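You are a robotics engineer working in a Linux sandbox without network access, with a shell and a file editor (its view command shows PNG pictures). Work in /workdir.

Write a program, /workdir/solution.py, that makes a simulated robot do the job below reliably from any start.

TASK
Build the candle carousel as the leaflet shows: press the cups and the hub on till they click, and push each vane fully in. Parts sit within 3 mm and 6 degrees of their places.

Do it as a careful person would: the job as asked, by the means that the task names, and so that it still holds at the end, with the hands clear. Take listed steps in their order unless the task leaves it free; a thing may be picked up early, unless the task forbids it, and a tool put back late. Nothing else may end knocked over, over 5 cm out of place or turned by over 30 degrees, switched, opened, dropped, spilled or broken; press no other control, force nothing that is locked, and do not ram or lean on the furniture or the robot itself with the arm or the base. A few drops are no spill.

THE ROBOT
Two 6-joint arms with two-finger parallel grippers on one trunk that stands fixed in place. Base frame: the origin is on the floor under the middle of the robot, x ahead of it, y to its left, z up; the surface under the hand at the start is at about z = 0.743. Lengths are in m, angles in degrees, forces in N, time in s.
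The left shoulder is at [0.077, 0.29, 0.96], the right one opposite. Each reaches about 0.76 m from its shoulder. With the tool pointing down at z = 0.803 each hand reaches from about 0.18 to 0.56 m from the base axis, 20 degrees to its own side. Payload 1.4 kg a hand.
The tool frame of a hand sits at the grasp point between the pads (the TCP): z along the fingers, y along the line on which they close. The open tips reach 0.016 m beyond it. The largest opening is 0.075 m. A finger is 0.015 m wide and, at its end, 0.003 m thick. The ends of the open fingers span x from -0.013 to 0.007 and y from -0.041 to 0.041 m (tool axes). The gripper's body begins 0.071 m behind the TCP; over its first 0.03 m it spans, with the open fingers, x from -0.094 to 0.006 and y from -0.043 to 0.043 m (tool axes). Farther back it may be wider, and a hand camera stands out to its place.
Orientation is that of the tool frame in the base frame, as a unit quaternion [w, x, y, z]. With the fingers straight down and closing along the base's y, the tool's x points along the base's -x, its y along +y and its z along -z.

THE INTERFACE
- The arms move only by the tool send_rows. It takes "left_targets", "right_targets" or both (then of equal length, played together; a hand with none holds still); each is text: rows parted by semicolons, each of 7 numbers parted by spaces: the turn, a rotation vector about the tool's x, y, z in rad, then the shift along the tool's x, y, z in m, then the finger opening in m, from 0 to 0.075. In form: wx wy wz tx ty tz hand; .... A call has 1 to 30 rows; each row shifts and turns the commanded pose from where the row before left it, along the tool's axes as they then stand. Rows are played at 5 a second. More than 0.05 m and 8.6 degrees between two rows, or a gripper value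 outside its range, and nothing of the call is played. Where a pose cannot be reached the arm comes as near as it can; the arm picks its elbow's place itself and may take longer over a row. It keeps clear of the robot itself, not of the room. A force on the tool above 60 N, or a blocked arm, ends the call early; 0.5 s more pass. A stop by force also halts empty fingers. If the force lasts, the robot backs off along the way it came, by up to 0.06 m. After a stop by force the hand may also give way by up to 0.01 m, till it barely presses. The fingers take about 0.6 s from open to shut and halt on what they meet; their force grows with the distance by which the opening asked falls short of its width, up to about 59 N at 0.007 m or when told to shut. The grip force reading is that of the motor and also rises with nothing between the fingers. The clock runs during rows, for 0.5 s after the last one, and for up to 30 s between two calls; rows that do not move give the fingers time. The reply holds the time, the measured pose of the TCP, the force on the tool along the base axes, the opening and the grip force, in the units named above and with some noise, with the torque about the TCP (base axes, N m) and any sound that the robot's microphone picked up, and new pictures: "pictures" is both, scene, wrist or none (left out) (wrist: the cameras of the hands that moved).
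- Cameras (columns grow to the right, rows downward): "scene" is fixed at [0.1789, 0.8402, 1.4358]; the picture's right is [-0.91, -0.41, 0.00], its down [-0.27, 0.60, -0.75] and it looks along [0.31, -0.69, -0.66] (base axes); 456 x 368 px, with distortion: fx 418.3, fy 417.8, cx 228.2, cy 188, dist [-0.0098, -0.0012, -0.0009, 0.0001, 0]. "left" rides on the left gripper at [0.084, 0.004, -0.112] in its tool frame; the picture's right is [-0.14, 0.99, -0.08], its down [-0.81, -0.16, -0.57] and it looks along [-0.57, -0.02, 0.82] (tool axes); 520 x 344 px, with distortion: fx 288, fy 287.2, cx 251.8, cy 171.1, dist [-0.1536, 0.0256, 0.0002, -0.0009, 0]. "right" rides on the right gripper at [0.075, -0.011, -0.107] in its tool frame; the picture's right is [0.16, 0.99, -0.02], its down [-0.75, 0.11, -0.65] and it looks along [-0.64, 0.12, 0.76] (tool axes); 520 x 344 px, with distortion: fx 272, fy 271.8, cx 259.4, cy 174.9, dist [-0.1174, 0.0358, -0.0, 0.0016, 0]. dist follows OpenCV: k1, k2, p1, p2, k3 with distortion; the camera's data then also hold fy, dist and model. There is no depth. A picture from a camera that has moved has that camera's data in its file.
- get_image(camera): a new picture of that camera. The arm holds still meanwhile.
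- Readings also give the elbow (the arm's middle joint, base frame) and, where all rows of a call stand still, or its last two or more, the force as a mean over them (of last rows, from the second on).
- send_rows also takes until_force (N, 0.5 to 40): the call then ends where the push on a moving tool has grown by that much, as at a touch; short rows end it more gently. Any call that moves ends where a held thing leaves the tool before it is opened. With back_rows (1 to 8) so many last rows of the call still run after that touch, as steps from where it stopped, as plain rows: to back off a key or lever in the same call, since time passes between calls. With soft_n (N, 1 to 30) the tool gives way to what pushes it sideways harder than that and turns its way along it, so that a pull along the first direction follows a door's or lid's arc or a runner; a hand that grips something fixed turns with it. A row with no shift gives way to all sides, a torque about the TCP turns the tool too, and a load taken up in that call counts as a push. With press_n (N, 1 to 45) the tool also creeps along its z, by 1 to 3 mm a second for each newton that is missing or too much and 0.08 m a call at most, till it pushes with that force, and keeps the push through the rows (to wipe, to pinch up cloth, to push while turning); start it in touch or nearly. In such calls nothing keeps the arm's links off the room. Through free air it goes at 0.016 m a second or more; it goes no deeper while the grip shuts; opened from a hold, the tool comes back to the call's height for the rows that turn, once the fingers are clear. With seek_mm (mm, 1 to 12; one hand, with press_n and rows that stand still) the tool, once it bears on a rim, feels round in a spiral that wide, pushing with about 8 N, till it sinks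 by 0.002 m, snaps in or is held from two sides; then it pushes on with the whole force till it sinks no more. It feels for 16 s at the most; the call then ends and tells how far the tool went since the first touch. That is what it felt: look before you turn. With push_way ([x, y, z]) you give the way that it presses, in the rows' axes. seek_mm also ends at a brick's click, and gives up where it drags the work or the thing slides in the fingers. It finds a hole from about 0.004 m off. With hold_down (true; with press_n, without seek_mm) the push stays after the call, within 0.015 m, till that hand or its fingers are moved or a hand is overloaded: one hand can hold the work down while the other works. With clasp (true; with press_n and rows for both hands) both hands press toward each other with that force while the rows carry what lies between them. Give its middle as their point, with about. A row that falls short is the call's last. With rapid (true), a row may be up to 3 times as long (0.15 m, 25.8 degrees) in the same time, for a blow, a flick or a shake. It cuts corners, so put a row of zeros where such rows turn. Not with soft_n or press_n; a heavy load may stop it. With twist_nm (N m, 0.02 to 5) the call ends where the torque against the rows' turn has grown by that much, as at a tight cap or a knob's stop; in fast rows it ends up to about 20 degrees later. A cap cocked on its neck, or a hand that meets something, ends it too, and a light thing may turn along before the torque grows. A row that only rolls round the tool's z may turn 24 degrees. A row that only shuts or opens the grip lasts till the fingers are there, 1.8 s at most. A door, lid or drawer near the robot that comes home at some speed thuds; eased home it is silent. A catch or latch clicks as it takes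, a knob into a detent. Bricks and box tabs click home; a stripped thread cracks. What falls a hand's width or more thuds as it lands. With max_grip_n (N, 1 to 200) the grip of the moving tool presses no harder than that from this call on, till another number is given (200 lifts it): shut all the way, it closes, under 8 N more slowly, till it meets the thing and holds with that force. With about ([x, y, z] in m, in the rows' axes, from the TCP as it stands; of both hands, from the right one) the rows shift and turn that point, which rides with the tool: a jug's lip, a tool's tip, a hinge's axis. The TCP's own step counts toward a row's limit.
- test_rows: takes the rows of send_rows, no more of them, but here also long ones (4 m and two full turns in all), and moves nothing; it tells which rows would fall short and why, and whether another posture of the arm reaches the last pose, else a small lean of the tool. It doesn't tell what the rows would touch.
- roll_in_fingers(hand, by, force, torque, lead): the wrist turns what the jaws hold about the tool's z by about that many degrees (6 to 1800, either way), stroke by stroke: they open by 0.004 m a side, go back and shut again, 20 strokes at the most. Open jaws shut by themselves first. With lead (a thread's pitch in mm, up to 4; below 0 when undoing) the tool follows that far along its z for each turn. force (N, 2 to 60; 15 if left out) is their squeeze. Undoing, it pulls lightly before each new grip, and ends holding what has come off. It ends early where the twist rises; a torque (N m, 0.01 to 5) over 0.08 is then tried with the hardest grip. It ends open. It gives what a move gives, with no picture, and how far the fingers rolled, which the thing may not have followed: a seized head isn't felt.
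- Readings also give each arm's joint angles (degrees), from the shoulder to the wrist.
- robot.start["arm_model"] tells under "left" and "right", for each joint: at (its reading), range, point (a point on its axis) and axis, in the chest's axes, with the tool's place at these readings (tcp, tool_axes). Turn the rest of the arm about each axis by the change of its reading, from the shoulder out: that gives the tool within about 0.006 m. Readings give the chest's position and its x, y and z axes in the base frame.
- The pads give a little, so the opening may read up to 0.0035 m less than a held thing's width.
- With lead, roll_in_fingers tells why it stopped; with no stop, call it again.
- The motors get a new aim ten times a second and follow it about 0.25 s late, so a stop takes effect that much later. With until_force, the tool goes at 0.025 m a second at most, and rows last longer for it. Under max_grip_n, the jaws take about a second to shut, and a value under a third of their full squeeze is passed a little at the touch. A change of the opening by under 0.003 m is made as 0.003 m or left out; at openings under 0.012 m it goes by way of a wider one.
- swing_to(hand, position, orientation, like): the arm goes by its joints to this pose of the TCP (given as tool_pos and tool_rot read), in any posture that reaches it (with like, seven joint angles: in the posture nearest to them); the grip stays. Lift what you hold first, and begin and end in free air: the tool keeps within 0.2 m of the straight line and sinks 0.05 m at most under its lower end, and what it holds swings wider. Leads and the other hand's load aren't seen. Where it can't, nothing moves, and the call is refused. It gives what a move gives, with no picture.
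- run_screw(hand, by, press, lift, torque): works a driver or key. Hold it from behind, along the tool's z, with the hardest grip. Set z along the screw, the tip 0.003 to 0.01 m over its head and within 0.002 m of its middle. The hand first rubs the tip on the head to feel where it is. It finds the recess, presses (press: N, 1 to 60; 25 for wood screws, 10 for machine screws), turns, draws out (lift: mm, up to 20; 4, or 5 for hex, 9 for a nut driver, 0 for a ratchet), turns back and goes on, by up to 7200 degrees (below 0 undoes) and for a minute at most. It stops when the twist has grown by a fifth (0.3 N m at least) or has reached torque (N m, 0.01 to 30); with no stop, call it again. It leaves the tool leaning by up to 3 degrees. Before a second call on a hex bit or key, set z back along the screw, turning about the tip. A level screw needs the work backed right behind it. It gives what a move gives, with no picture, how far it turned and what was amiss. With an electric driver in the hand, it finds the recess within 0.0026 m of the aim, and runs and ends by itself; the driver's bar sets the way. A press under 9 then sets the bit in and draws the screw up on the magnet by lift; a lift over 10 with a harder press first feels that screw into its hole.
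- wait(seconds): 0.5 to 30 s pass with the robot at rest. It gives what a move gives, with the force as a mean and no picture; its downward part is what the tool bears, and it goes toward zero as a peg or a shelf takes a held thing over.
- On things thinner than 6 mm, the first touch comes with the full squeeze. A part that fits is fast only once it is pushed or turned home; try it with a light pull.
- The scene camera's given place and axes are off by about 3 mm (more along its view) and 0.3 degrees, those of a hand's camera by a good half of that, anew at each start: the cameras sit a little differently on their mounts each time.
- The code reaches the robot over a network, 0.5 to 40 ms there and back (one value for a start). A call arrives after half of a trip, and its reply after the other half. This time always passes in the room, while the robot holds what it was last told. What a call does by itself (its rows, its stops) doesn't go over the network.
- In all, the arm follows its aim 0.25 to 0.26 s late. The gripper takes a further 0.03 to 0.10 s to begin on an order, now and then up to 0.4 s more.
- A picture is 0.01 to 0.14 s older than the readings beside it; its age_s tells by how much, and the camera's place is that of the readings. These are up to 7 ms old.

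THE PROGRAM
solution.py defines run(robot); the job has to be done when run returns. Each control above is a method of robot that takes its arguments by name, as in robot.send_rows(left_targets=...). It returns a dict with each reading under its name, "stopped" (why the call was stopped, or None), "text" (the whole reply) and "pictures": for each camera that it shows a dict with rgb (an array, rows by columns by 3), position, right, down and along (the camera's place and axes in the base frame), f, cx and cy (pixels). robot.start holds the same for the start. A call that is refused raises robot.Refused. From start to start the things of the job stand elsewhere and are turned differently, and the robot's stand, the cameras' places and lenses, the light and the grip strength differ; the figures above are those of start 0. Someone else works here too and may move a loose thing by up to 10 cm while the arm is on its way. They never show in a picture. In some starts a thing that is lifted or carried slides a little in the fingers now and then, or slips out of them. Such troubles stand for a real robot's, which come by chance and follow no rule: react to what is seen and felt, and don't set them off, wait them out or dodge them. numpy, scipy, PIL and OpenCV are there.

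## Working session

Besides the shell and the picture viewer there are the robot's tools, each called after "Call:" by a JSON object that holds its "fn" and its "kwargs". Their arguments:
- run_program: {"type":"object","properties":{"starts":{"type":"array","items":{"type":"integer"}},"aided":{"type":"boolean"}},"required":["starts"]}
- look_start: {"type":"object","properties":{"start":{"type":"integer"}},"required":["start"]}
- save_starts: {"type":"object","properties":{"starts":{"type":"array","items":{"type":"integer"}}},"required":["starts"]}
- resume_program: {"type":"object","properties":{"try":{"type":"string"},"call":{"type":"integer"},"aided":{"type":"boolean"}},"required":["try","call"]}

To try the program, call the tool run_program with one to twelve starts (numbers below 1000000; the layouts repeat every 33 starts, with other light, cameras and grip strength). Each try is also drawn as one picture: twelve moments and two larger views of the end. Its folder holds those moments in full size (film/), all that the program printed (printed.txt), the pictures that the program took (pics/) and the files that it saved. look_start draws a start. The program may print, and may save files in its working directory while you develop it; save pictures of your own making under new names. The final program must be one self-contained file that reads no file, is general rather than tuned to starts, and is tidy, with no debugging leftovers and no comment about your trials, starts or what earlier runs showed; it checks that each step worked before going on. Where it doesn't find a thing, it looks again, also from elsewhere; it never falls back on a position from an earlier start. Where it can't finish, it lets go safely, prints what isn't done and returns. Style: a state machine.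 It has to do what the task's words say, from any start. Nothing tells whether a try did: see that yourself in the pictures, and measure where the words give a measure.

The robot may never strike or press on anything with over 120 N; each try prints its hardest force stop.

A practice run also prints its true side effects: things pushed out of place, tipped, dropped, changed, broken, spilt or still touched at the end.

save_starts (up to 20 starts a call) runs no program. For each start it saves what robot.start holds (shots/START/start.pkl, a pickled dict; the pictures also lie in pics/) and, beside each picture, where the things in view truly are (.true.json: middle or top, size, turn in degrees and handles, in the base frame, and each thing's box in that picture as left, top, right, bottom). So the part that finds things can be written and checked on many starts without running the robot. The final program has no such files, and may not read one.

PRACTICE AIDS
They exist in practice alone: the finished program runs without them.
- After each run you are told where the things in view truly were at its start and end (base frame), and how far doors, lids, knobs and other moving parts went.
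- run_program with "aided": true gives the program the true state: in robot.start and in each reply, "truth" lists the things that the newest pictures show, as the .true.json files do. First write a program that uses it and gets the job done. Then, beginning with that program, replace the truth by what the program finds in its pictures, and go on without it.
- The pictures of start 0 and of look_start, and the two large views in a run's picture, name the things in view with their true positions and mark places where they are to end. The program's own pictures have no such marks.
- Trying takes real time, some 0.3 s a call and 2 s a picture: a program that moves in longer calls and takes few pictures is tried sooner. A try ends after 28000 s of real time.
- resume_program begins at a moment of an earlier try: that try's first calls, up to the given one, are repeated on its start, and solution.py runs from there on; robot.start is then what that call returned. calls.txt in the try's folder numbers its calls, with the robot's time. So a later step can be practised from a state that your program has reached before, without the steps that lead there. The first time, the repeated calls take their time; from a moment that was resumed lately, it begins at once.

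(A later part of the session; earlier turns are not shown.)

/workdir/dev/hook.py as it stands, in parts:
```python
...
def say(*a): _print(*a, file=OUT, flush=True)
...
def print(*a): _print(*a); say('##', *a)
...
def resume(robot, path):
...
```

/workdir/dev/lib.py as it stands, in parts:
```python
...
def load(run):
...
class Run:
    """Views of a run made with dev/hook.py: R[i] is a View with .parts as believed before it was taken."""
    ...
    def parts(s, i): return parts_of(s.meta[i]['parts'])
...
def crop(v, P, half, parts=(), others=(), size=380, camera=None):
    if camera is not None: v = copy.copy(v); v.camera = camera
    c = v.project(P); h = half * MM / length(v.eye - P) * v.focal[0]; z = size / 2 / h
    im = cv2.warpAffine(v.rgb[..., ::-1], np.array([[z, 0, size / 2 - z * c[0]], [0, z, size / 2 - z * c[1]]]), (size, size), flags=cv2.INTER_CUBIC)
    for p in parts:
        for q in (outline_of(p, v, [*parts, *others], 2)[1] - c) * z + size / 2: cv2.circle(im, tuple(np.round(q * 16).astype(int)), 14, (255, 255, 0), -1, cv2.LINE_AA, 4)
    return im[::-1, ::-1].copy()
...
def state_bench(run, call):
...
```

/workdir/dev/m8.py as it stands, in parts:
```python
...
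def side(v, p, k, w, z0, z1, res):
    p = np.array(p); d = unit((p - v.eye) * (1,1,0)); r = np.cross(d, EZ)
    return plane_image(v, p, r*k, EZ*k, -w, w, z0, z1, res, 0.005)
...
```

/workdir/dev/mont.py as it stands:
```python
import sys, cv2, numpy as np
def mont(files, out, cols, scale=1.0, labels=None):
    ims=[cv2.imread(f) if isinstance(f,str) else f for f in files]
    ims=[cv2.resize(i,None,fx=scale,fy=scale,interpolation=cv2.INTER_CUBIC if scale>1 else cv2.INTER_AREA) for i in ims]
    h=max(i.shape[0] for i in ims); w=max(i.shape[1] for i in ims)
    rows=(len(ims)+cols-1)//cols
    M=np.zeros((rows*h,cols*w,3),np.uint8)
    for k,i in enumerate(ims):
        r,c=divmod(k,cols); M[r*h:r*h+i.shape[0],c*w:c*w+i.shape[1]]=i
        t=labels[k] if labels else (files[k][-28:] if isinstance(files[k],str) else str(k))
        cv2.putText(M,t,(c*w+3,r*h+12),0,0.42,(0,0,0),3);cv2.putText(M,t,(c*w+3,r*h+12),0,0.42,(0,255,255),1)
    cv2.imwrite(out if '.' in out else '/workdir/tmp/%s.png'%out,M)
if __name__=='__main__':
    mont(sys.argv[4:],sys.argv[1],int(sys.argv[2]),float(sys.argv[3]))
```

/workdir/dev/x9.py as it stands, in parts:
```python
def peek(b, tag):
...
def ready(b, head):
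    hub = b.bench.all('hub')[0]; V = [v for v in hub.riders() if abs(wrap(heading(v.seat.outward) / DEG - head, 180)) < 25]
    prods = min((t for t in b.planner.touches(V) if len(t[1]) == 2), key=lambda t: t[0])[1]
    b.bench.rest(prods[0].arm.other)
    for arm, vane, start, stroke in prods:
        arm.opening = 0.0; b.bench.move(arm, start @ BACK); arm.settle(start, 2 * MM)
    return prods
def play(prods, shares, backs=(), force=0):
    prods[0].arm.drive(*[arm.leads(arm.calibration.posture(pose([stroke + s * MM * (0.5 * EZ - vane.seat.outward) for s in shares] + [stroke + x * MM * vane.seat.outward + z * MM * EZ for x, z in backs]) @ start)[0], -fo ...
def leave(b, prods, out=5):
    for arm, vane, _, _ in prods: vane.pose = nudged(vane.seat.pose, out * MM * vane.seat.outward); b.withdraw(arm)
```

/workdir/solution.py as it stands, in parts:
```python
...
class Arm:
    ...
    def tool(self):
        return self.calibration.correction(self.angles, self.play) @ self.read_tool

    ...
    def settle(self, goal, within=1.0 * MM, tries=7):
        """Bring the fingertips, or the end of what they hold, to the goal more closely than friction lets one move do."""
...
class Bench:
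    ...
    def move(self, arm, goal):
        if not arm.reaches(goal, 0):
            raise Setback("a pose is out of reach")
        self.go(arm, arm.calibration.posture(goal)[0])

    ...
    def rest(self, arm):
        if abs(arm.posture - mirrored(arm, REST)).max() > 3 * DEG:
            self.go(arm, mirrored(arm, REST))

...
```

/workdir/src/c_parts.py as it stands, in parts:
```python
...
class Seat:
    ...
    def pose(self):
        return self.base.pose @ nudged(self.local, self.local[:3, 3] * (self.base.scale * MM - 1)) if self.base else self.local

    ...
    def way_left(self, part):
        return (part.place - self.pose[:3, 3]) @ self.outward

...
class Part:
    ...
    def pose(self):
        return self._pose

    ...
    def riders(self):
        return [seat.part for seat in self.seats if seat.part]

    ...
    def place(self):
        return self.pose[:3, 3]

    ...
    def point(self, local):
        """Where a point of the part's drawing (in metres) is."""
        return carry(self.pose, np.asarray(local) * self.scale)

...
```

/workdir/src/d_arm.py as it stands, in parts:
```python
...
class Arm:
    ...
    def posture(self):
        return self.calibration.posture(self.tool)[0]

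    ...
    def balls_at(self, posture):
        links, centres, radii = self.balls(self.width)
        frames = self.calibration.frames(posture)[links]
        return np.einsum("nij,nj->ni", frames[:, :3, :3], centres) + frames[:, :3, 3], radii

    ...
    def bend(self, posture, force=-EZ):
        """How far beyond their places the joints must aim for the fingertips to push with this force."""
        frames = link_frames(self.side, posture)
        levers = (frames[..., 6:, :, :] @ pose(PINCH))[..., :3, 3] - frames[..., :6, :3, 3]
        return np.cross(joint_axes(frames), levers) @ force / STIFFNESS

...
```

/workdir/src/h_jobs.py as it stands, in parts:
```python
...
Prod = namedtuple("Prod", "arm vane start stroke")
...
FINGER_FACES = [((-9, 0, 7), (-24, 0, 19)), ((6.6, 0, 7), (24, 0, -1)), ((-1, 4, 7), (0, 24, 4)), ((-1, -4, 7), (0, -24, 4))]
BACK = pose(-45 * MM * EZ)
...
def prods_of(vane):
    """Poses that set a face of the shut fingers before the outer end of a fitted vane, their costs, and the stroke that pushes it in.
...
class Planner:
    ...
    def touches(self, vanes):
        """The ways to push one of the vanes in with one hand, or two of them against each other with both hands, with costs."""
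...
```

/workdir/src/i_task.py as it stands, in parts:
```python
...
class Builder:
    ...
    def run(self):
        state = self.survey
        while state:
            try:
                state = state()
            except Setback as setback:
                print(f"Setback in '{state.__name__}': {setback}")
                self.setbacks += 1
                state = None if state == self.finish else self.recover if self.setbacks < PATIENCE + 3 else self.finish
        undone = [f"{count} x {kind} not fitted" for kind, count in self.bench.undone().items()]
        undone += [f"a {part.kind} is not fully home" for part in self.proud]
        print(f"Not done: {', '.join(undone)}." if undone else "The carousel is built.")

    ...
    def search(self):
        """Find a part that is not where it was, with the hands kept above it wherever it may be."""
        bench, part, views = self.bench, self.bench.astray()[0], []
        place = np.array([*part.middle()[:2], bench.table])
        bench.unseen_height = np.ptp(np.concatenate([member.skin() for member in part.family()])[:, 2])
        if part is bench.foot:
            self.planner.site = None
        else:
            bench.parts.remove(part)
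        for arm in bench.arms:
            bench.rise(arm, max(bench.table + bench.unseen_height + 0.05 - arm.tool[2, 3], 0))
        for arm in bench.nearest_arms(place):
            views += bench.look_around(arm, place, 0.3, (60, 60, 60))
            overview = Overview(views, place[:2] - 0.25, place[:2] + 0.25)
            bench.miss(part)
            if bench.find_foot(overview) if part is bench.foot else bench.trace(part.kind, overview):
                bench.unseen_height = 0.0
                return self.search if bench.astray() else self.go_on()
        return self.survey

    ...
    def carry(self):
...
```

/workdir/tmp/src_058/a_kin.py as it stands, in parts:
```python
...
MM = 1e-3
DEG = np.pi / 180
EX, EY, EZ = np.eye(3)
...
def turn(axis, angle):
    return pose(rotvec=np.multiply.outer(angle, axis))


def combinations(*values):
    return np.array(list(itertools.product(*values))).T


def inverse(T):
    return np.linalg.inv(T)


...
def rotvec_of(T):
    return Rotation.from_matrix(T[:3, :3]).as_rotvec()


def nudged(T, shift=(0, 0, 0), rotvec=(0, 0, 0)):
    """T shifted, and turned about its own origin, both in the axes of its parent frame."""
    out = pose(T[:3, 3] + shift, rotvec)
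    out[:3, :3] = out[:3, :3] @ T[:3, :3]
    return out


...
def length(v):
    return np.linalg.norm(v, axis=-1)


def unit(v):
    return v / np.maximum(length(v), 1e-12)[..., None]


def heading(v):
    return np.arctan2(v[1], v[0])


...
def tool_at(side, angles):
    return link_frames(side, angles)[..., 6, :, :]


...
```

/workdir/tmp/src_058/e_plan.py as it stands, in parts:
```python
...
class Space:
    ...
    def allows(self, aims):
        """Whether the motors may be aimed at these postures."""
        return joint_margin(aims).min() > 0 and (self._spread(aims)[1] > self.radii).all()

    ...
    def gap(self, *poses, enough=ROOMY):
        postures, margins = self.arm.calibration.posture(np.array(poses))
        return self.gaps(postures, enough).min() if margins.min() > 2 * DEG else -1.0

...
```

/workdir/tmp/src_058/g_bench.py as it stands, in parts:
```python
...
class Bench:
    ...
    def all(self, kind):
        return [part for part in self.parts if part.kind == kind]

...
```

```bash
cd /workdir/dev && cat >> x9.py <<'EOF'
def strongest(b):
    B = b.bench; hub = B.all('hub')[0]; S = {}; best = []
    for arm in B.arms:
        space = B.space(arm, (), True).load(0); S[arm] = []; w, arm.width = arm.width, 0
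        for v in hub.riders():
            tools, costs, stroke = prods_of(v)
            for t in tools:
                if space.gap(t, t @ BACK) > 3 * MM:
                    q = arm.calibration.posture(pose(0.6 * stroke) @ t)[0]; d = arm.bend(q, -v.seat.outward); aims = q + np.outer(np.arange(0, 46, 5), d)
                    ok = [space.allows(a[None]) and length(tool_at(arm.side, a)[:3, 3] - t[:3, 3]) < .19 and length(rotvec_of(tool_at(arm.side, a) @ inverse(t))) < .65 for a in aims]
                    S[arm].append((Prod(arm, v, t, stroke), [[x[np.r_[0:-100:12, -100:0] if False else np.r_[np.arange(0, len(x) - 100, 12), np.arange(len(x) - 100, len(x))]] for x in arm.balls_at(a)] for a in aims[:(ok + [False]).index(False)]]))
        arm.width = w
    for (p, X), (q, Y) in itertools.product(*S.values()):
        if p.vane.seat.outward @ q.vane.seat.outward < -0.9:
            ok = [(length(c[:, None] - d) - r[:, None] - s).min() > 25 * MM for (c, r), (d, s) in zip(X, Y)]
            best.append((5 * (ok + [False]).index(False) - 5, [p, q]))
    return sorted(best, key=lambda x: -x[0])
EOF
cat > t9.py <<'EOF'
from lib import *
B,P=state_bench('058_start137',1623)
b=Builder.__new__(Builder); b.bench=B; b.planner=P
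exec(open('x9.py').read())
for f,p in strongest(b)[:12]: print(f,[(q.arm.side,round(heading(q.vane.seat.outward)/DEG),q.start[:3,2].round(2)) for q in p])
EOF
OMP_NUM_THREADS=1 timeout 300 python t9.py
```

```text
30 [('left', 80, array([ 0.27, -0.72, -0.63])), ('right', -100, array([ 0.11,  0.66, -0.74]))]
30 [('left', 80, array([ 0.27, -0.72, -0.63])), ('right', -100, array([-0.09,  0.7 , -0.71]))]
30 [('left', 80, array([ 0.44, -0.74, -0.51])), ('right', -100, array([ 0.11,  0.66, -0.74]))]
30 [('left', 80, array([ 0.44, -0.74, -0.51])), ('right', -100, array([-0.09,  0.7 , -0.71]))]
25 [('left', 140, array([ 0.06, -0.94, -0.35])), ('right', -40, array([ 0.63,  0.73, -0.26]))]
25 [('left', 140, array([ 0.06, -0.94, -0.35])), ('right', -40, array([ 0.56,  0.66, -0.5 ]))]
25 [('left', 140, array([ 0.06, -0.94, -0.35])), ('right', -40, array([ 0.44,  0.55, -0.71]))]
25 [('left', 140, array([ 0.06, -0.94, -0.35])), ('right', -40, array([ 0.3 ,  0.4 , -0.87]))]
25 [('left', 140, array([ 0.15, -0.85, -0.51])), ('right', -40, array([ 0.63,  0.73, -0.26]))]
25 [('left', 140, array([ 0.15, -0.85, -0.51])), ('right', -40, array([ 0.56,  0.66, -0.5 ]))]
25 [('left', 140, array([ 0.15, -0.85, -0.51])), ('right', -40, array([ 0.44,  0.55, -0.71]))]
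25 [('left', 140, array([ 0.15, -0.85, -0.51])), ('right', -40, array([ 0.3 ,  0.4 , -0.87]))]
```

```bash
cd /workdir && cat > dev/x9a.py <<'EOF'

def run(robot):
    b = resume(robot, '058_start137/state_1623.pkl'); peek(b, 'start')
    for head in (80, 20, 140):
        p = ready(b, head); play(p, (0, 0), [(15, 0)]); peek(b, 'prod %d' % head); leave(b, p); peek(b, ' left')
    p = strongest(b)[0][1]; b.bench.rest(p[0].arm.other)
    for arm, vane, start, stroke in p:
        arm.opening = 0.0; b.bench.move(arm, start @ BACK); arm.settle(start, 2 * MM)
    play(p, (-4, -4, -4)); peek(b, 'touch')
    for force in (3, 6, 10, 14, 18, 22, 26, 30, 34, 38):
        try: play(p, (-6, -6, -6), (), force)
        except Setback as s: say(s); break
        peek(b, 'F %d' % force); say('     ', *[a.force for a in b.bench.arms], *[(a.tool[:3, 3] - q.start[:3, 3] - q.stroke) * 1000 for a, q in ((q.arm, q) for q in p)])
        if max(length(q.arm.tool[:3, 3] - q.start[:3, 3] - q.stroke) for q in p) > 0.04: break
EOF
cat src/*.py dev/hook.py dev/x9.py dev/x9a.py > solution.py && python -c "import solution"
```

```text
(no output)
```

Call:
{"fn": "resume_program", "kwargs": {"try": "058_start137", "call": 1623, "aided": true}}

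```text
start 137: the program ran to its end; ended at 2330 s after 61 calls; force stops 0; side effects: fan vane is still touched; fan vane is still touched; picture: runs/060_start137/film.png
truly, at the start (base frame, m): carousel foot middle [0.666, 0.023, 0.774], turned 25.0 degrees; carousel spindle middle [0.661, -0.25, 0.835], turned -92.0 degrees; little fir middle [0.421, -0.122, 0.768], turned 179.0 degrees; little fir middle [0.595, 0.214, 0.768], turned -48.0 degrees; little fir middle [0.458, -0.05, 0.768], turned -172.0 degrees; red candle middle [0.36, 0.4, 0.771], turned 131.0 degrees; red candle middle [0.465, 0.596, 0.771], turned -156.0 degrees; red candle middle [0.364, 0.486, 0.771], turned 127.0 degrees; red candle middle [0.5, -0.296, 0.771], turned 120.0 degrees; fan vane middle [0.588, 0.471, 0.756], turned -103.0 degrees; fan vane middle [0.648, 0.457, 0.756], turned -103.0 degrees; fan vane middle [0.707, 0.443, 0.756], turned -103.0 degrees; fan vane middle [0.558, 0.343, 0.756], turned -103.0 degrees; fan vane middle [0.617, 0.329, 0.756], turned -103.0 degrees; fan vane middle [0.677, 0.315, 0.756], turned -103.0 degrees; candle cup middle [0.39, 0.146, 0.753], turned -165.0 degrees
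truly, at the end (base frame, m): carousel foot middle [0.459, 0.084, 0.774], turned 39.0 degrees; carousel spindle middle [0.459, 0.083, 0.858], turned 99.0 degrees; little fir middle [0.499, 0.089, 0.799], turned -24.0 degrees; little fir middle [0.445, 0.046, 0.799], turned 94.0 degrees; little fir middle [0.434, 0.115, 0.8], turned 79.0 degrees; red candle middle [0.468, 0.168, 0.801], turned 95.0 degrees; red candle middle [0.543, 0.075, 0.801], turned 152.0 degrees; red candle middle [0.376, 0.093, 0.802], turned 60.0 degrees; red candle middle [0.45, 0.0, 0.802], turned 158.0 degrees; fan vane middle [0.449, 0.021, 0.951], turned -100.0 degrees; fan vane middle [0.397, 0.059, 0.951], turned -160.0 degrees; fan vane middle [0.405, 0.126, 0.951], turned 140.0 degrees; fan vane middle [0.521, 0.105, 0.951], turned 20.0 degrees; fan vane middle [0.469, 0.143, 0.953], turned 82.0 degrees; fan vane middle [0.513, 0.037, 0.949], turned -40.0 degrees; candle cup middle [0.45, 0.0, 0.77], turned 169.0 degrees
```

```bash
cd /workdir; cut -c1-260 runs/060_start137/dev.txt
```

```text
PEEK start        t0.0 [460.2  83.7 950.7] 20: 6.2 z950.5 | 81: 6.1 z951.0 | 141: 5.8 z950.5 |
PEEK prod 80      t2249.8 [460.   83.5 950.7] 20: 6.0 z950.5 | 81: 1.1 z951.0 | 140: 5.8 z950.5 |
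PEEK  left        t2254.1 [460.   83.7 950.7] 20: 6.0 z950.5 | 81: 1.1 z951.0 | 140: 6.1 z950.5 |
PEEK prod 20      t2271.5 [459.8  83.2 950.8] 21: 1.3 z951.0 | 80: 1.8 z951.0 | 139: 6.5 z950.5 |
PEEK  left        t2275.8 [459.3  83.5 950.8] 20: 1.7 z951.0 | 79: 2.8 z951.0 | 139: 7.9 z950.5 |
PEEK prod 140     t2294.1 [459.   83.8 951. ] 19: 1.4 z951.0 | 79: 2.8 z951.0 | 139: 1.5 z951.0 |
PEEK  left        t2298.4 [458.8  83.8 951. ] 19: 2.4 z951.0 | 79: 2.9 z951.0 | 139: 2.9 z951.0 |
PEEK touch        t2318.1 [459.3  84.2 951.5] 18: 2.7 z951.0 | 78: 0.9 z952.5 | 138: 3.9 z951.0 |
PEEK F 3          t2319.2 [459.7  83.7 951.7] 19: 3.0 z951.0 | 78: 0.8 z953.0 | 138: 5.3 z951.0 |
      [-1.4  2.8 -0.3] [-3.4 -5.4 -0.6] [ 1.3  9.3 -3.6] [ -0.7 -10.6  -4.4]
PEEK F 6          t2320.4 [460.2  83.8 951.5] 19: 3.6 z951.0 | 79: 0.7 z953.0 | 139: 6.5 z950.5 |
      [1.7 6.1 2.3] [-0.3 -5.5  1.2] [ 0.8  8.4 -3.8] [ -0.2 -10.   -4. ]
PEEK F 10         t2321.5 [460.8  84.  951.7] 20: 4.0 z951.5 | 80: 1.1 z953.0 | 140: 7.6 z950.5 |
      [-0.2  9.  -0.3] [  2.6 -10.2   1.4] [-0.3  8.  -3.4] [ 1.3 -8.8 -2. ]
PEEK F 14         t2322.7 [461.   83.2 951.5] 21: 4.1 z951.0 | 80: 1.1 z953.5 | 140: 8.0 z950.0 |
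      [ 2.  13.7 -0.8] [ -2.1 -13.5  -0.9] [-1.3  5.8 -3.1] [ 1.6 -7.8 -1.8]
PEEK F 18         t2323.8 [461.5  83.  951.3] 21: 4.8 z951.0 | 80: 1.0 z953.0 | 141: 8.4 z950.0 |
      [ 4.4 17.9  0.8] [ -2.6 -17.9   0.3] [-2.2  4.3 -3.1] [ 3.  -6.5 -1.6]
PEEK F 22         t2325.0 [461.3  83.  951.3] 20: 4.8 z951.0 | 81: 0.9 z953.0 | 140: 8.4 z950.0 |
      [ 1.8 20.3  0.1] [ -5.  -21.8  -2.2] [-3.7  2.9 -3.1] [ 3.8 -6.4 -1.4]
PEEK F 26         t2326.2 [461.2  82.8 951.3] 22: 4.7 z951.0 | 82: 0.8 z953.0 | 141: 8.8 z950.0 |
      [ 1.9 25.3 -1.7] [ -3.6 -26.7  -0.9] [-5.8  0.3 -3.3] [ 4.3 -5.2 -1.1]
PEEK F 30         t2327.3 [460.8  82.5 951.3] 22: 4.8 z951.0 | 82: 1.2 z953.0 | 142: 9.2 z950.0 |
      [ 3.  29.6  0.1] [ -7.5 -30.   -2.3] [-7.9 -0.4 -3.4] [ 5.4 -5.  -0.8]
PEEK F 34         t2328.5 [460.8  82.5 951.2] 23: 5.2 z950.5 | 83: 1.1 z953.0 | 142: 8.6 z950.0 |
      [ 4.4 33.8 -0.2] [-12.3 -35.7  -5.8] [-10.1  -1.8  -3.5] [ 7.2 -3.3 -0.2]
   !! 2329.7 {'stopped in row 3 (left hand)': 'the arm was blocked (hand on something outside); the commanded pose is now the measured one'}
stopped in row 3 (left hand): the arm was blocked (hand on something outside); the commanded pose is now the measured one
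```

```bash
cd /workdir && cat > dev/x9a.py <<'EOF'

def run(robot):
    b = resume(robot, '058_start137/state_1623.pkl'); peek(b, 'start')
    for n, (shares, backs) in enumerate([((0, 0), [(15, 0)]), ((-3, -3), [(15, 0)]), ((0,), [(15, 0)]), ((0, 0), [(6, -3), (15, -7)]), ((0, 0), [(15, -7)]), ((0, 0), [(30, 0)]),
                                         ((-3, -3), [(5, -2), (7, -3), (9, -4), (15, -7)]), ((-6, -3, 0), [(15, 0)]), ((0, 0), [(15, 0)])]):
        say('V', n, shares, backs)
        for head in (80, 20, 140):
            p = ready(b, head); play(p, shares, backs); leave(b, p, 4); peek(b, ' left %d' % head)
EOF
cat src/*.py dev/hook.py dev/x9.py dev/x9a.py > solution.py && python -c "import solution"
```

```text
(no output)
```

Call:
{"fn": "resume_program", "kwargs": {"try": "058_start137", "call": 1623, "aided": true}}

```text
start 137: the program ran to its end; ended at 2819 s after 255 calls; force stops 0; side effects: none; picture: runs/061_start137/film.png
truly, at the start (base frame, m): carousel foot middle [0.666, 0.023, 0.774], turned 25.0 degrees; carousel spindle middle [0.661, -0.25, 0.835], turned -92.0 degrees; little fir middle [0.421, -0.122, 0.768], turned 179.0 degrees; little fir middle [0.595, 0.214, 0.768], turned -48.0 degrees; little fir middle [0.458, -0.05, 0.768], turned -172.0 degrees; red candle middle [0.36, 0.4, 0.771], turned 131.0 degrees; red candle middle [0.465, 0.596, 0.771], turned -156.0 degrees; red candle middle [0.364, 0.486, 0.771], turned 127.0 degrees; red candle middle [0.5, -0.296, 0.771], turned 120.0 degrees; fan vane middle [0.588, 0.471, 0.756], turned -103.0 degrees; fan vane middle [0.648, 0.457, 0.756], turned -103.0 degrees; fan vane middle [0.707, 0.443, 0.756], turned -103.0 degrees; fan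 vane middle [0.558, 0.343, 0.756], turned -103.0 degrees; fan vane middle [0.617, 0.329, 0.756], turned -103.0 degrees; fan vane middle [0.677, 0.315, 0.756], turned -103.0 degrees; candle cup middle [0.39, 0.146, 0.753], turned -165.0 degrees
truly, at the end (base frame, m): carousel foot middle [0.459, 0.084, 0.774], turned 39.0 degrees; carousel spindle middle [0.459, 0.084, 0.858], turned 76.0 degrees; little fir middle [0.498, 0.075, 0.799], turned -45.0 degrees; little fir middle [0.431, 0.055, 0.799], turned 74.0 degrees; little fir middle [0.447, 0.123, 0.799], turned 57.0 degrees; red candle middle [0.468, 0.168, 0.801], turned 95.0 degrees; red candle middle [0.543, 0.075, 0.801], turned 152.0 degrees; red candle middle [0.376, 0.093, 0.802], turned 60.0 degrees; red candle middle [0.45, 0.0, 0.802], turned 158.0 degrees; fan vane middle [0.424, 0.029, 0.951], turned -122.0 degrees; fan vane middle [0.394, 0.086, 0.951], turned 178.0 degrees; fan vane middle [0.427, 0.144, 0.951], turned 118.0 degrees; fan vane middle [0.527, 0.082, 0.95], turned -2.0 degrees; fan vane middle [0.493, 0.139, 0.951], turned 58.0 degrees; fan vane middle [0.492, 0.022, 0.95], turned -62.0 degrees; candle cup middle [0.45, 0.0, 0.77], turned 169.0 degrees
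```

```bash
cd /workdir; cut -c1-260 runs/061_start137/dev.txt
```

```text
PEEK start        t0.0 [460.2  83.7 950.7] 20: 6.2 z950.5 | 81: 6.1 z951.0 | 141: 5.8 z950.5 |
V 0 (0, 0) [(15, 0)]
PEEK  left 80     t2254.2 [459.5  83.5 950.7] 19: 6.8 z950.5 | 80: 1.7 z951.0 | 139: 7.9 z950.5 |
PEEK  left 20     t2275.8 [459.3  83.5 950.7] 19: 1.4 z951.0 | 79: 1.8 z951.0 | 138: 8.5 z950.0 |
PEEK  left 140    t2298.5 [459.2  83.7 951. ] 18: 2.2 z951.0 | 78: 2.5 z951.0 | 138: 2.9 z951.0 |
V 1 (-3, -3) [(15, 0)]
PEEK  left 80     t2318.2 [458.8  83.7 951. ] 17: 2.9 z951.0 | 77: 1.2 z951.0 | 137: 6.0 z951.0 |
PEEK  left 20     t2340.1 [458.8  84.  950.7] 15: 1.2 z951.0 | 75: 2.2 z951.0 | 135: 7.4 z950.0 |
PEEK  left 140    t2364.1 [459.  84. 951.] 14: 1.9 z951.0 | 74: 2.7 z951.0 | 134: 2.8 z951.0 |
V 2 (0,) [(15, 0)]
PEEK  left 80     t2383.7 [458.8  84.2 951. ] 13: 2.7 z951.0 | 72: 1.1 z951.0 | 132: 5.7 z951.0 |
PEEK  left 20     t2405.5 [459.   84.3 950.7] 12: 3.1 z951.0 | 72: 2.0 z951.0 | 132: 7.1 z950.0 |
PEEK  left 140    t2427.8 [459.3  84.  951. ] 11: 3.2 z951.0 | 71: 2.7 z951.0 | 131: 2.9 z951.0 |
V 3 (0, 0) [(6, -3), (15, -7)]
PEEK  left 80     t2447.6 [459.3  84.2 951. ] 10: 3.5 z951.0 | 69: 1.1 z951.0 | 129: 6.3 z951.0 |
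PEEK  left 20     t2468.9 [459.5  83.8 950.7] 8: 3.2 z951.0 | 69: 1.5 z951.0 | 129: 7.1 z950.0 |
PEEK  left 140    t2491.6 [459.5  83.8 951. ] 5: 3.9 z951.0 | 66: 2.2 z951.0 | 126: 2.9 z951.0 |
V 4 (0, 0) [(15, -7)]
PEEK  left 80     t2511.3 [459.5  83.8 951. ] 5: 3.8 z951.0 | 65: 2.6 z951.0 | 125: 6.0 z951.0 |
PEEK  left 20     t2533.3 [459.5  83.7 950.7] 4: 4.2 z951.0 | 64: 2.8 z951.0 | 124: 7.6 z950.0 |
PEEK  left 140    t2556.9 [459.8  83.  951. ] 2: 4.1 z951.0 | 63: 3.3 z951.0 | 122: 4.6 z951.0 |
V 5 (0, 0) [(30, 0)]
PEEK  left 80     t2576.5 [459.8  83.  951. ] 2: 4.1 z951.0 | 63: 3.3 z951.0 | 122: 4.6 z951.0 |
PEEK  left 20     t2596.2 [459.8  83.5 950.8] 1: 4.1 z951.0 | 62: 3.6 z951.0 | 121: 6.6 z950.5 |
PEEK  left 140    t2620.6 [459.8  83.2 950.7] 61: 3.9 z951.0 | 120: 5.4 z950.5 | 179: 5.1 z950.5 |
V 6 (-3, -3) [(5, -2), (7, -3), (9, -4), (15, -7)]
PEEK  left 80     t2641.4 [459.8  83.2 950.7] 61: 3.9 z951.0 | 120: 5.4 z950.5 | 179: 5.1 z950.5 |
PEEK  left 20     t2663.8 [459.8  83.2 950.7] 61: 3.9 z951.0 | 120: 5.4 z950.5 | 179: 5.1 z950.5 |
PEEK  left 140    t2687.8 [459.7  83.5 950.7] 61: 3.9 z951.0 | 120: 6.5 z950.5 | 180: 5.1 z950.5 |
V 7 (-6, -3, 0) [(15, 0)]
PEEK  left 80     t2707.8 [459.7  83.5 950.7] 61: 3.9 z951.0 | 120: 6.5 z950.5 | 180: 5.1 z950.5 |
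PEEK  left 20     t2730.4 [459.7  83.5 950.7] 61: 3.9 z951.0 | 120: 6.5 z950.5 | 180: 5.1 z950.5 |
PEEK  left 140    t2753.1 [459.5  83.7 950.7] 60: 4.4 z951.0 | 119: 7.8 z950.5 | 179: 5.6 z950.5 |
V 8 (0, 0) [(15, 0)]
PEEK  left 80     t2772.9 [459.5  83.7 950.7] 60: 4.4 z951.0 | 119: 7.8 z950.5 | 179: 5.6 z950.5 |
PEEK  left 20     t2796.3 [459.5  83.7 950.5] 60: 4.4 z951.0 | 119: 7.8 z950.0 | 179: 5.6 z950.5 |
PEEK  left 140    t2818.8 [459.5  83.7 950.7] 59: 4.0 z951.0 | 118: 8.2 z950.5 | 178: 5.6 z950.5 |
```

```bash
cd /workdir/dev && export OMP_NUM_THREADS=1; sed -n '/choose t1912/,/choose t2407/p' ../runs/058_start119/dev.txt | grep -v "fit check_hold" | cut -c1-200 | head -90; grep -n "def follow_creep" -A14 ../src/f_find.py;  grep -n "def follow_turn" -A22 ../src/f_find.py
```

```text
choose t1912 c1439 JOB twirl right hub [ 421.7 -130.   953.3] -> [ 421.7 -130.   953.3] turn 60 pitch 30 cost 0.0
      fit confirm [] hub 0.00 [0. 0. 0.] [ 0. -0.  0.]
      fit confirm [335] hub 0.72 [-0.6  0.4  1.3] [ 0. -0. -0.]
      fit confirm [335, 336] hub 0.71 [0.  0.1 0.1] [ 0.  0. -0.]
  approach t1928 c1450 miss [ 0.   0.3 -0.5]
  twirl t1932 c1452 
  release t1935 c1454 
      turn hub -0.7
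      fit confirm [337, 338] hub 0.77 [ 0.   0.  -0.1] [0. 0. 0.]
  review t1940 c1459 
choose t1940 c1459 JOB carry left vane [576.5 317.8 755.1] -> [ 408.7 -118.8  968.6] pitch 16 cost 0.2
      fit confirm [339] vane 0.80 [-0.3  0.4 -0.7] [0.  0.  0.4]
      fit confirm [339, 340] vane 0.84 [-0.2 -0.3 -0.7] [ 0.   0.  -0.1]
      fit confirm [339, 340, 341] vane 0.85 [-0.3 -0.  -0.1] [0. 0. 0.]
  approach t1960 c1472 miss [-0.4 -0.6 -0. ]
  grasp t1964 c1474 width 42.8 of 43.8
  lift t1967 c1476 
  carry t1972 c1479 hold [-1.2  1.3 -3.8] [-0.5 -0.6 -0.7]
      turn hub 0.1
      fit sight [343, 344] hub 0.80 [-0.2  0.2  0.2] [-0.   0.  -0.1]
  sight t1977 c1484 rel [47.2  1.9 -1.4] [-0.6  1.8  0.6]
      fit measure [345, 346] hub 0.82 [0.4 0.9 0.3] [ 0.   0.  -0.2] vane 0.45 [ 0.5 -1.5  0.7] [ 0.3 -1.   0.3]
    seen rel [31.4  1.4 -2.2] [-1.1  0.3  0. ]
      fit measure [347, 348] hub 0.80 [ 0.9 -1.   0.2] [-0.  -0.  -0.8] vane 0.45 [ 0.1 -0.5  0. ] [-0.3 -0.9 -0.1]
    seen rel [25.2  1.4  0.7] [-0.4  1.2 -0.1]
      fit measure [349, 350] hub 0.79 [-0.3 -0.2  0. ] [-0.  -0.   0.6] vane 0.43 [ 0.1 -0.5 -0.1] [-0.1  0.1 -0.2]
    seen rel [24.8 -1.1 -1.1] [ 0.1 -0.9 -0.6]
  align t1991 c1507 rel [23.3  0.5  0.6] [ 0.2 -0.  -0.1]
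      fit measure [351, 352] hub 0.79 [-0.4  0.3  0.1] [ 0.   0.  -0.1] vane 0.47 [0.6 0.3 0.6] [ 0.  -0.7  0.8]
    seen rel [13.1 -0.6  2.5] [-0.5  0.9  0.5]
  insert t1995 c1512 rel [13.1 -0.6  2.5] [-0.5  0.9  0.5]
      fit measure [353, 354] hub 0.73 [ 2.  -1.   0.7] [ 0.  -0.   1.5] vane 0.46 [0.8 0.4 0.3] [ 0.4 -0.9  1. ]
    seen rel [12.  -2.4 -0.9] [-0.8 -2.1  1.4]
    rub rel [12.  -2.4 -0.9] [-0.8 -2.1  1.4] rel [12.3  0.3  0.3] [-0.4  0.   0.1]
      fit measure [355, 356] hub 0.77 [ 0.9 -1.3 -0.2] [-0. -0. -1.] vane 0.45 [0.5 0.2 0.8] [-0.1 -0.8  0.5]
    seen rel [13.7  0.7  1.5] [-1.   1.4  0.9]
  slide_in t2005 c1522 rel [13.7  0.7  1.5] [-1.   1.4  0.9]
## The vane did not go home; trying again.
  back_out t2010 c1523 
      turn hub 0.7
      fit sight [357, 358] hub 0.80 [-0.4  0.3 -0.3] [ 0.  -0.   0.3]
  sight t2013 c1528 rel [47.8  1.3 -0.1] [-3.8 -1.1 -0.8]
      fit measure [359, 360] hub 0.77 [ 0.2 -0.1 -0.4] [-0.   0.  -0.1] vane 0.43 [-1.7  1.8  1. ] [-3.1  5.1 -0.5]
    seen rel [34.9  1.6  1.5] [ 5.7 -1.5  0.6]
      fit measure [361, 362] hub 0.76 [0.  0.5 0.4] [ 0.   0.  -0.1] vane 0.39 [-0.9  0.2  0.1] [-0.8  0.9 -0.1]
    seen rel [25.1  1.1 -0.3] [1.  0.2 0. ]
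  align t2023 c1543 rel [23.9  0.   0.6] [ 0.  0. -0.]
      fit measure [363, 364] hub 0.72 [ 1.4 -2.6  1. ] [ 0.   0.  -0.2] vane 0.39 [-0.4 -0.2 -0.2] [-0.3  0.5 -0.5]
    seen rel [15.5 -1.   0.4] [ 0.6 -0.1 -0.3]
  insert t2026 c1548 rel [15.5 -1.   0.4] [ 0.6 -0.1 -0.3]
      fit measure [365, 366] hub 0.68 [ 3.4 -4.9 -0.5] [0.  0.  0.8] vane 0.44 [-0.5  0.2  0.6] [ 0.4 -0.4 -0.3]
    seen rel [19.4 -1.3 -1.2] [ 0.2 -3.3  1.1]
    rub rel [19.4 -1.3 -1.2] [ 0.2 -3.3  1.1] rel [19.5 -1.1 -0.4] [-0.2  0.1  0.2]
      fit measure [367, 368] hub 0.73 [-1.   4.3  0.8] [-0.   0.   0.3] vane 0.42 [-0.6 -0.4 -0.6] [ 0.7  0.2 -0.6]
    seen rel [16.1  0.6 -3.4] [-0.6 -0.9 -0.2]
  slide_in t2036 c1558 rel [16.1  0.6 -3.4] [-0.6 -0.9 -0.2]
## The vane did not go home; trying again.
  back_out t2041 c1559 
      turn hub -0.5
      fit sight [369, 370] hub 0.78 [-0.9  0.6  0.3] [ 0.  -0.   0.1]
  sight t2046 c1564 rel [51.7  0.8  0. ] [-0.9 -0.7  0.9]
      fit measure [371, 372] hub 0.77 [ 0.2 -0.5 -0.4] [-0. -0. -0.] vane 0.55 [-0.6  0.2  1. ] [ 0.2 -0.4 -0.3]
    seen rel [34.7  0.9  1.2] [-0.4 -0.1 -0.3]
      fit measure [373, 374] hub 0.79 [ 0.2 -0.3 -0.1] [ 0.  -0.  -0.1] vane 0.57 [ 0.1  0.1 -0. ] [-0.1  0.1  0.1]
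    seen rel [26.4 -0.3 -0.2] [0.3 0.  0.2]
  align t2053 c1576 rel [23.8 -0.4 -0.3] [ 0.1 -0.   0.1]
      fit measure [375, 376] hub 0.75 [0.3 0.3 0.1] [ 0.  -0.   0.8] vane 0.53 [-0.3 -0.4 -0.8] [ 0.3  0.6 -0.5]
    seen rel [13.4 -0.2 -0.3] [ 0.3 -1.4 -0.6]
  insert t2057 c1581 rel [13.4 -0.2 -0.3] [ 0.3 -1.4 -0.6]
      fit measure [377, 378] hub 0.77 [ 2.8 -2.5  0.8] [ 0.   0.  -0.2] vane 0.60 [-0.2 -0.3  0.1] [-0.1 -0.2 -0.5]
    seen rel [ 1.7 -0.1 -0.8] [ 0.2 -0.3 -0.1]
  slide_in t2062 c1587 rel [ 2.7  0.7 -0.1] [ 0.3  0.  -0.1]
  release t2066 c1589 
      fit measure [379, 380] hub 0.73 [-2.3  2.3  0.3] [ 0.  -0.  -0.1] vane 0.71 [-1.1 -1.2 -3.1] [ 0.2 -2.1 -1.4]
    seen rel [-0.5  0.3 -4. ] [-1.2  0.5 -2. ]
## A vane is fitted.
  inspect t2067 c1593 
   scene
      true vanes t2067  -163:14.0 -102:7.6 -42:5.9 18:13.3 138:1.5
      turn hub -0.2
  audit t2094 c1608 [15.8 15.4  2.3  8.1  8.9][-161.2   18.8  138.8  -41.2 -101.2]
choose t2094 c1608 JOB twirl right hub [ 421.4 -129.5  953.7] -> [ 421.4 -129.5  953.7] turn -90 pitch 29 cost 0.0
      fit confirm [] hub 0.00 [0. 0. 0.] [-0. -0. -0.]
      fit confirm [385] hub 0.73 [-1.4 -1.5  0.9] [-0.  -0.  -0.1]
      fit confirm [385, 386] hub 0.71 [-0.1 -0.1  0.2] [0.  0.  0.1]
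  approach t2107 c1616 miss [-0.4  0.6 -0.2]
   !! 2112.0 {'heard': 'thud, thud, thud, thud'}
  twirl t2112 c1618 
  release t2116 c1620 
      turn hub 0.4
187:def follow_creep(vane, views, others):
188-    """Find how far a fitted vane has crept out of its slot; it droops the more, the farther. Tells how well it shows."""
189-    seat, across = vane.seat, np.cross(EZ, vane.seat.outward)
190-    tries = [Part("vane", nudged(seat.pose, out * MM * seat.outward, across / (23 - out)), vane.scale) for out in (0, 4, 8, 12)]
191-    others = [other for other in others if other is not vane]
192-    shares = [fit({trial: freedoms((2.5, 1, 1), (2, 2, 2), axes=seat.pose[:3, :3])}, views, others)[0] for trial in tries]
193-    vane.pose = tries[np.argmax(shares)].pose
194-    return max(shares)
119:def follow_turn(part, views, others):
120-    """Find the turn of a part that carries others; their places tell its like sides apart."""
121-    others = [other for other in others if other not in part.family()]
122-    seats = [seat for seat in part.seats if len(FITTINGS[seat.kind].places) > 1]
123-    taken = np.array([seat.part is not None for seat in seats])
124-    if part.kind == "hub" or not taken.any() or not turn_by_rider(part, seats[0], views, [part, *others]):
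125-        find_turn(part, views, others)
126-    if 0 < taken.sum() < len(seats):
127-        shown = np.array([likeness(seat.kind, seat.pose, part.scale, views, [part, *others]) for seat in seats])
128-        merits = [np.roll(taken, k) @ np.maximum(shown, 0.3) + 0.15 * (k == 0) for k in range(len(seats))]
129-        part.pose = part.pose @ turn(EZ, np.argmax(merits) * 2 * np.pi / len(seats))
130-
131-
132-def nearest_views(views, place, count=7):
133-    seeing = [view for view in views if sample(view.free, view.project(place + ring([0, 2, 4], 0.01))).max() > 8]
134-    return sorted(seeing, key=lambda view: length(view.eye - place))[:count]
135-
136-
137-def overlap(part, others):
138-    tree = cKDTree(part.skin()[::5, :2])
139-    return any((tree.query(other.skin()[::9, :2], distance_upper_bound=3 * MM)[0] < 1).mean() > 0.3
140-               or (cKDTree(other.skin()[::3, :2]).query(part.middle()[:2])[0] < 4 * MM) for other in others)
141-
```

```bash
cd /workdir; for r in runs/053_* runs/054_* runs/058_*; do echo "$(basename $r): $(grep -h '^##' $r/dev.txt | grep -v 'is fitted' | sed 's/## //; s/Setback in //; s/ did not go home.*/ miss/; s/ is not where it was/ astray/' | cut -c1-40 | sort | uniq -c | awk '{$1=$1};1' | tr '\n' ';')"; done; sed -n '/JOB carry left vane \[576.5/,/  sight/p' runs/058_start119/dev.txt | grep check_hold | cut -c1-150
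```

```text
053_start107: 1 The carousel is built.;3 The fir miss;
053_start108: 1 The candle miss;1 The carousel is built.;2 The spindle miss;
053_start109: 1 'approach': a candle astray;1 'approach': a fir astray;3 'review': a cup astray;1 'sight': a candle astray;4 'sight': a fir astray;1 'sight': a spindle astray;1 Not done: 1 x cup not fitted, 4 x candle;8 The cup miss;
053_start110: 3 'carry': no place for the cup;1 'sight': a foot astray;1 Not done: 4 x cup not fitted, 4 x candle;1 The cup miss;
054_start111: 1 'choose': no way to fit a vane;2 'review': a vane astray;1 The carousel is built.;1 The cup miss;
054_start112: 1 'align': stopped in row 1 (left hand): t;1 'approach': a foot astray;1 'grasp': the fingers closed to 0 mm, whi;1 'lift': stopped in row 6 (left hand): th;1 'review': a vane astray;1 The carousel is built.;1 The vane miss;
054_start113: 4 'carry': no place for the fir;1 'review': a vane astray;1 The carousel is built.;1 The spindle miss;
054_start114: 2 'approach': a vane astray;7 'audit': a vane astray;1 'carry': a foot astray;6 'choose': no way to fit a vane;1 'grasp': the fingers closed to 0 mm, whi;2 'review': a vane astray;1 Not done: 3 x vane not fitted.;
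054_start115: 1 'lift': stopped in row 4 (left hand): th;1 The carousel is built.;
054_start116: 1 'approach': a vane astray;1 'lift': stopped in row 4 (left hand): th;1 The carousel is built.;1 The vane miss;
054_start117: 1 The carousel is built.;1 The hub miss;2 The vane miss;
054_start118: 12 'carry': no place for the fir;1 'sign_off': a fir astray;1 Not done: 1 x fir not fitted.;4 The fir miss;
058_start119: 1 'audit': a vane astray;10 'choose': no way to fit a vane;1 'review': a vane astray;1 Not done: 1 x vane not fitted.;2 The vane miss;
058_start122: 1 'review': a cup astray;1 Not done: 4 x cup not fitted, 4 x candle;6 The cup miss;
058_start124: 5 'align': the cup does not show over its;2 'approach': a cup astray;1 'grasp': the fingers closed to 0 mm, whi;1 'press': stopped in row 2 (right hand):;1 'press': stopped in row 9 (right hand):;1 'review': a cup astray;1 Not done: 2 x cup not fitted, 4 x candle;14 The cup miss;
058_start125: 1 'approach': a cup astray;3 'choose': no way to fit a vane;1 Not done: a vane is not fully home, a va;
058_start128: 1 'approach': a pose is out of reach;1 'press': stopped in row 2 (right hand):;1 The carousel is built.;1 The cup miss;
058_start131: 1 The carousel is built.;
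058_start137: 1 Not done: a vane is not fully home, a va;
058_start138: 1 Not done: a vane is not fully home, a va;
      fit check_hold [342] vane 0.61 [-0.8  0.8  0.6] [ 0.7 -0.3  0.8]
      fit check_hold [342] vane 0.61 [-0.7  1.   0.5] [ 0.7 -0.4  0.7]
      fit check_hold [342] vane 0.60 [-0.7  1.4 17.9] [ 0.9 -0.1  0.9]
      fit check_hold [342] vane 0.08 [ -3.1 -14.   10. ] [13.3 -4.2 -0.1]
      fit check_hold [343, 344] vane 0.46 [ 2.7 -3.2 -1.4] [-0.8 -1.2  1.6]
      fit check_hold [343, 344] vane 0.46 [ 3.2 -4.2 -1.7] [-1.1 -1.3  1.8]
      fit check_hold [343, 344] vane 0.26 [10.5 -1.   9. ] [-2.6 -1.5  1.3]
      fit check_hold [343, 344] vane 0.23 [15.4  6.4 17.2] [-0.4  1.1  2.2]
```

```bash
cd /workdir/dev && export OMP_NUM_THREADS=1 && cat > zv.py <<'EOF'
# zv.py RUN i j ...: crops round the held vane, as believed when the view was taken
from lib import *
R=Run(sys.argv[1]); ids=[int(x) for x in sys.argv[2:]]; ims=[]
for i in ids:
    P=R.parts(i); c=max((p for p in P if p.kind=='vane' and not p.seat),key=lambda p:p.place[2])
    ims.append(crop(R[i],c.point((.04,0,0)),60,[c],size=500))
mont(ims,'a',3,1,['%d %s'%(i,R[i].side) for i in ids])
EOF
python zv.py 058_start119 349 350 354 373 374 378
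```

```text
(no output)
```

View /workdir/tmp/a.png

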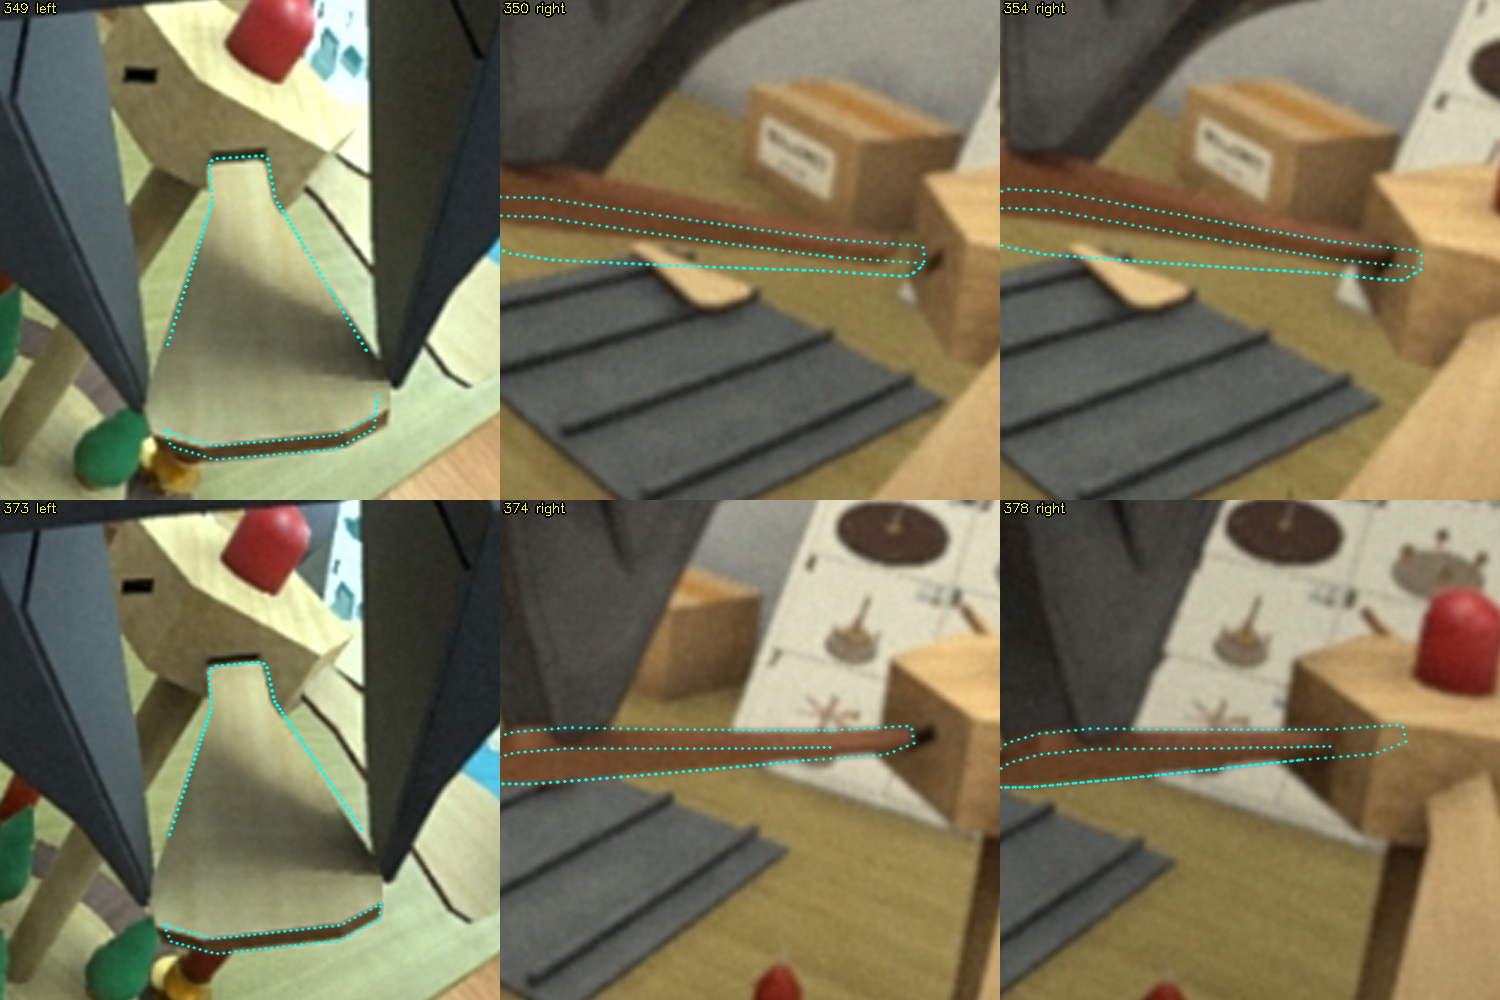

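```bash
cd /workdir/dev && export OMP_NUM_THREADS=1 && cat > ds.py <<'EOF'
from lib import *
import lib
def make(leans,yaws,rolls=np.arange(-75, 46, 15)):
    def prods(vane):
        seat, run_up = vane.seat, max(vane.seat.way_left(vane), 0) + 9 * MM
        way = 0.5 * EZ - seat.outward
        start = pose(carry(seat.pose, 0.1 * vane.scale * EX) - 3 * MM * EZ - run_up * way, EZ * heading(seat.outward))
        (r,l,y), tools = combinations(rolls,leans,yaws)*DEG, []
        for point, normal in FINGER_FACES:
            face, across = pose(np.multiply(point, MM)), unit(np.cross(EZ, normal))
            face[:3, :3] = np.c_[-unit(np.array(normal)), across, unit(np.cross(across, normal))]
            tools.append(start @ turn(EZ,y) @ turn(EY,l) @ turn(EX, -r) @ inverse(face))
        return np.concatenate(tools), np.tile((r + 0.2) ** 2, len(tools)), (run_up + 7 * MM) * way
    return prods
for run in sorted(glob.glob('/workdir/runs/05[48]_*')):
    run=run.split('/')[-1]; c=max(int(p.split('_')[-1][:-4]) for p in glob.glob(f'/workdir/runs/{run}/state_*'))
    B,P=state_bench(run,c); hub=B.all('hub')[0]
    if not hub.riders(): continue
    for v in hub.riders(): v.pose=nudged(v.seat.pose,9*MM*v.seat.outward)
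    v=hub.riders()[0]; out=[]
    for L,Y,R in (((4,),(0,),None),((4,),(0,),np.arange(-90,91,15)),((4,-12),(0,),None),((4,-12,-24),(0,),None),((4,),(0,20,-20),None),((4,-12),(0,20,-20),None)):
        lib.prods_of=make(L,Y) if R is None else make(L,Y,R); s=''
        for h in range(-70,71,10):
            hub.pose=hub.pose@turn(EZ,h*DEG-heading(v.seat.outward)); t={p[0].arm.side[0] for _,p in P.touches([v])}
            s+='b' if len(t)==2 else t.pop() if t else '.'
        out.append(s)
    print(run[-3:],hub.place[:2],*out,flush=True)
EOF
timeout 500 python ds.py
```

```text
111 [ 0.49 -0.09] rrrrrr.....llll rrrrrr..llllllb rrrrrrr...llllb rrrrrrr...llllb rrrrrrrrr.llllb rrrrrrrrrlllbbb
112 [0.42 0.01] rrrrrrrr.llllll rrrrrrbblllllll rrrrrrrrlllllll brrrrrrrlllllll bbrrrrrbbllllll bbbrrrbbbbllllb
113 [ 0.44 -0.08] rrrrrrr...lllll rrrrrrrlllllllb rrrrrrr..lllllb rrrrrrrr.lllllb rrrrrrrr.lllllb rrrrrrrrbbllbbb
114 [ 0.4  -0.12] rrrrrrr..llllll rrrrrrrllllllbb rrrrrrrr.llllbb rrrrrrrrrllllbb rrrrrrrrbblllbb rrrrrrrbbblbbbb
115 [ 0.43 -0.03] rrrrrrr...lllll rrrrrrr.lllllll rrrrrrr..llllll rrrrrrrr.llllll brrrrrrrbllllll brrrrrrrbblllbb
116 [ 0.41 -0.05] rrrrrrrr.llllll rrrrrrbbllllllb rrrrrrrrllllllb rrrrrrrrblllllb brrrrrrbbbllllb brrrrrbbbbllbbb
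117 [ 0.45 -0.04] rrrrrrr...lllll rrrrrrr.lllllll rrrrrrr..llllll rrrrrrr..llllll rrrrrrrr.llllll rrrrrrrrblllllb
118 [ 0.41 -0.1 ] rrrrrrr..lllllb rrrrrrblllllllb rrrrrrrrlllllbb rrrrrrrrbblllbb rrrrrrrrbbllbbb rrrrrrrbbbbbbbb
119 [ 0.42 -0.13] rrrrrrr...llllb rrrrrrrllllllbb rrrrrrr..llllbb rrrrrrrrrllllbb rrrrrrrrrlllbbb rrrrrrrrbblbbbb
125 [ 0.49 -0.03] rrrrrr.....llll rrrrrr..lllllll rrrrrr....lllll rrrrrrr...lllll rrrrrrrr.llllll rrrrrrrr.llllll
128 [ 0.41 -0.19] rrrrrr.....llbb rrrrrr..lllllbb rrrrrrr...llbbb rrrrrrrrr.llbbb rrrrrrrr..lbbbb rrrrrrrrrrbbbbb
131 [ 0.45 -0.11] rrrrrr....lllll rrrrrr.lllllllb rrrrrrr..llllbb rrrrrrrr.llllbb rrrrrrrr.llllbb rrrrrrrrbllbbbb
137 [0.46 0.08] brrrrrr..llllll bbrrrrrrlllllll bbrrrrr.lllllll bbbrrrr.lllllll bbbbrrrrbllllll bbbbrrbbbllllll
138 [ 0.41 -0.12] rrrrrrr...llllb rrrrrrrllllllbb rrrrrrrr.llllbb rrrrrrrrrllllbb rrrrrrrrbbllbbb rrrrrrrbbblbbbb
```

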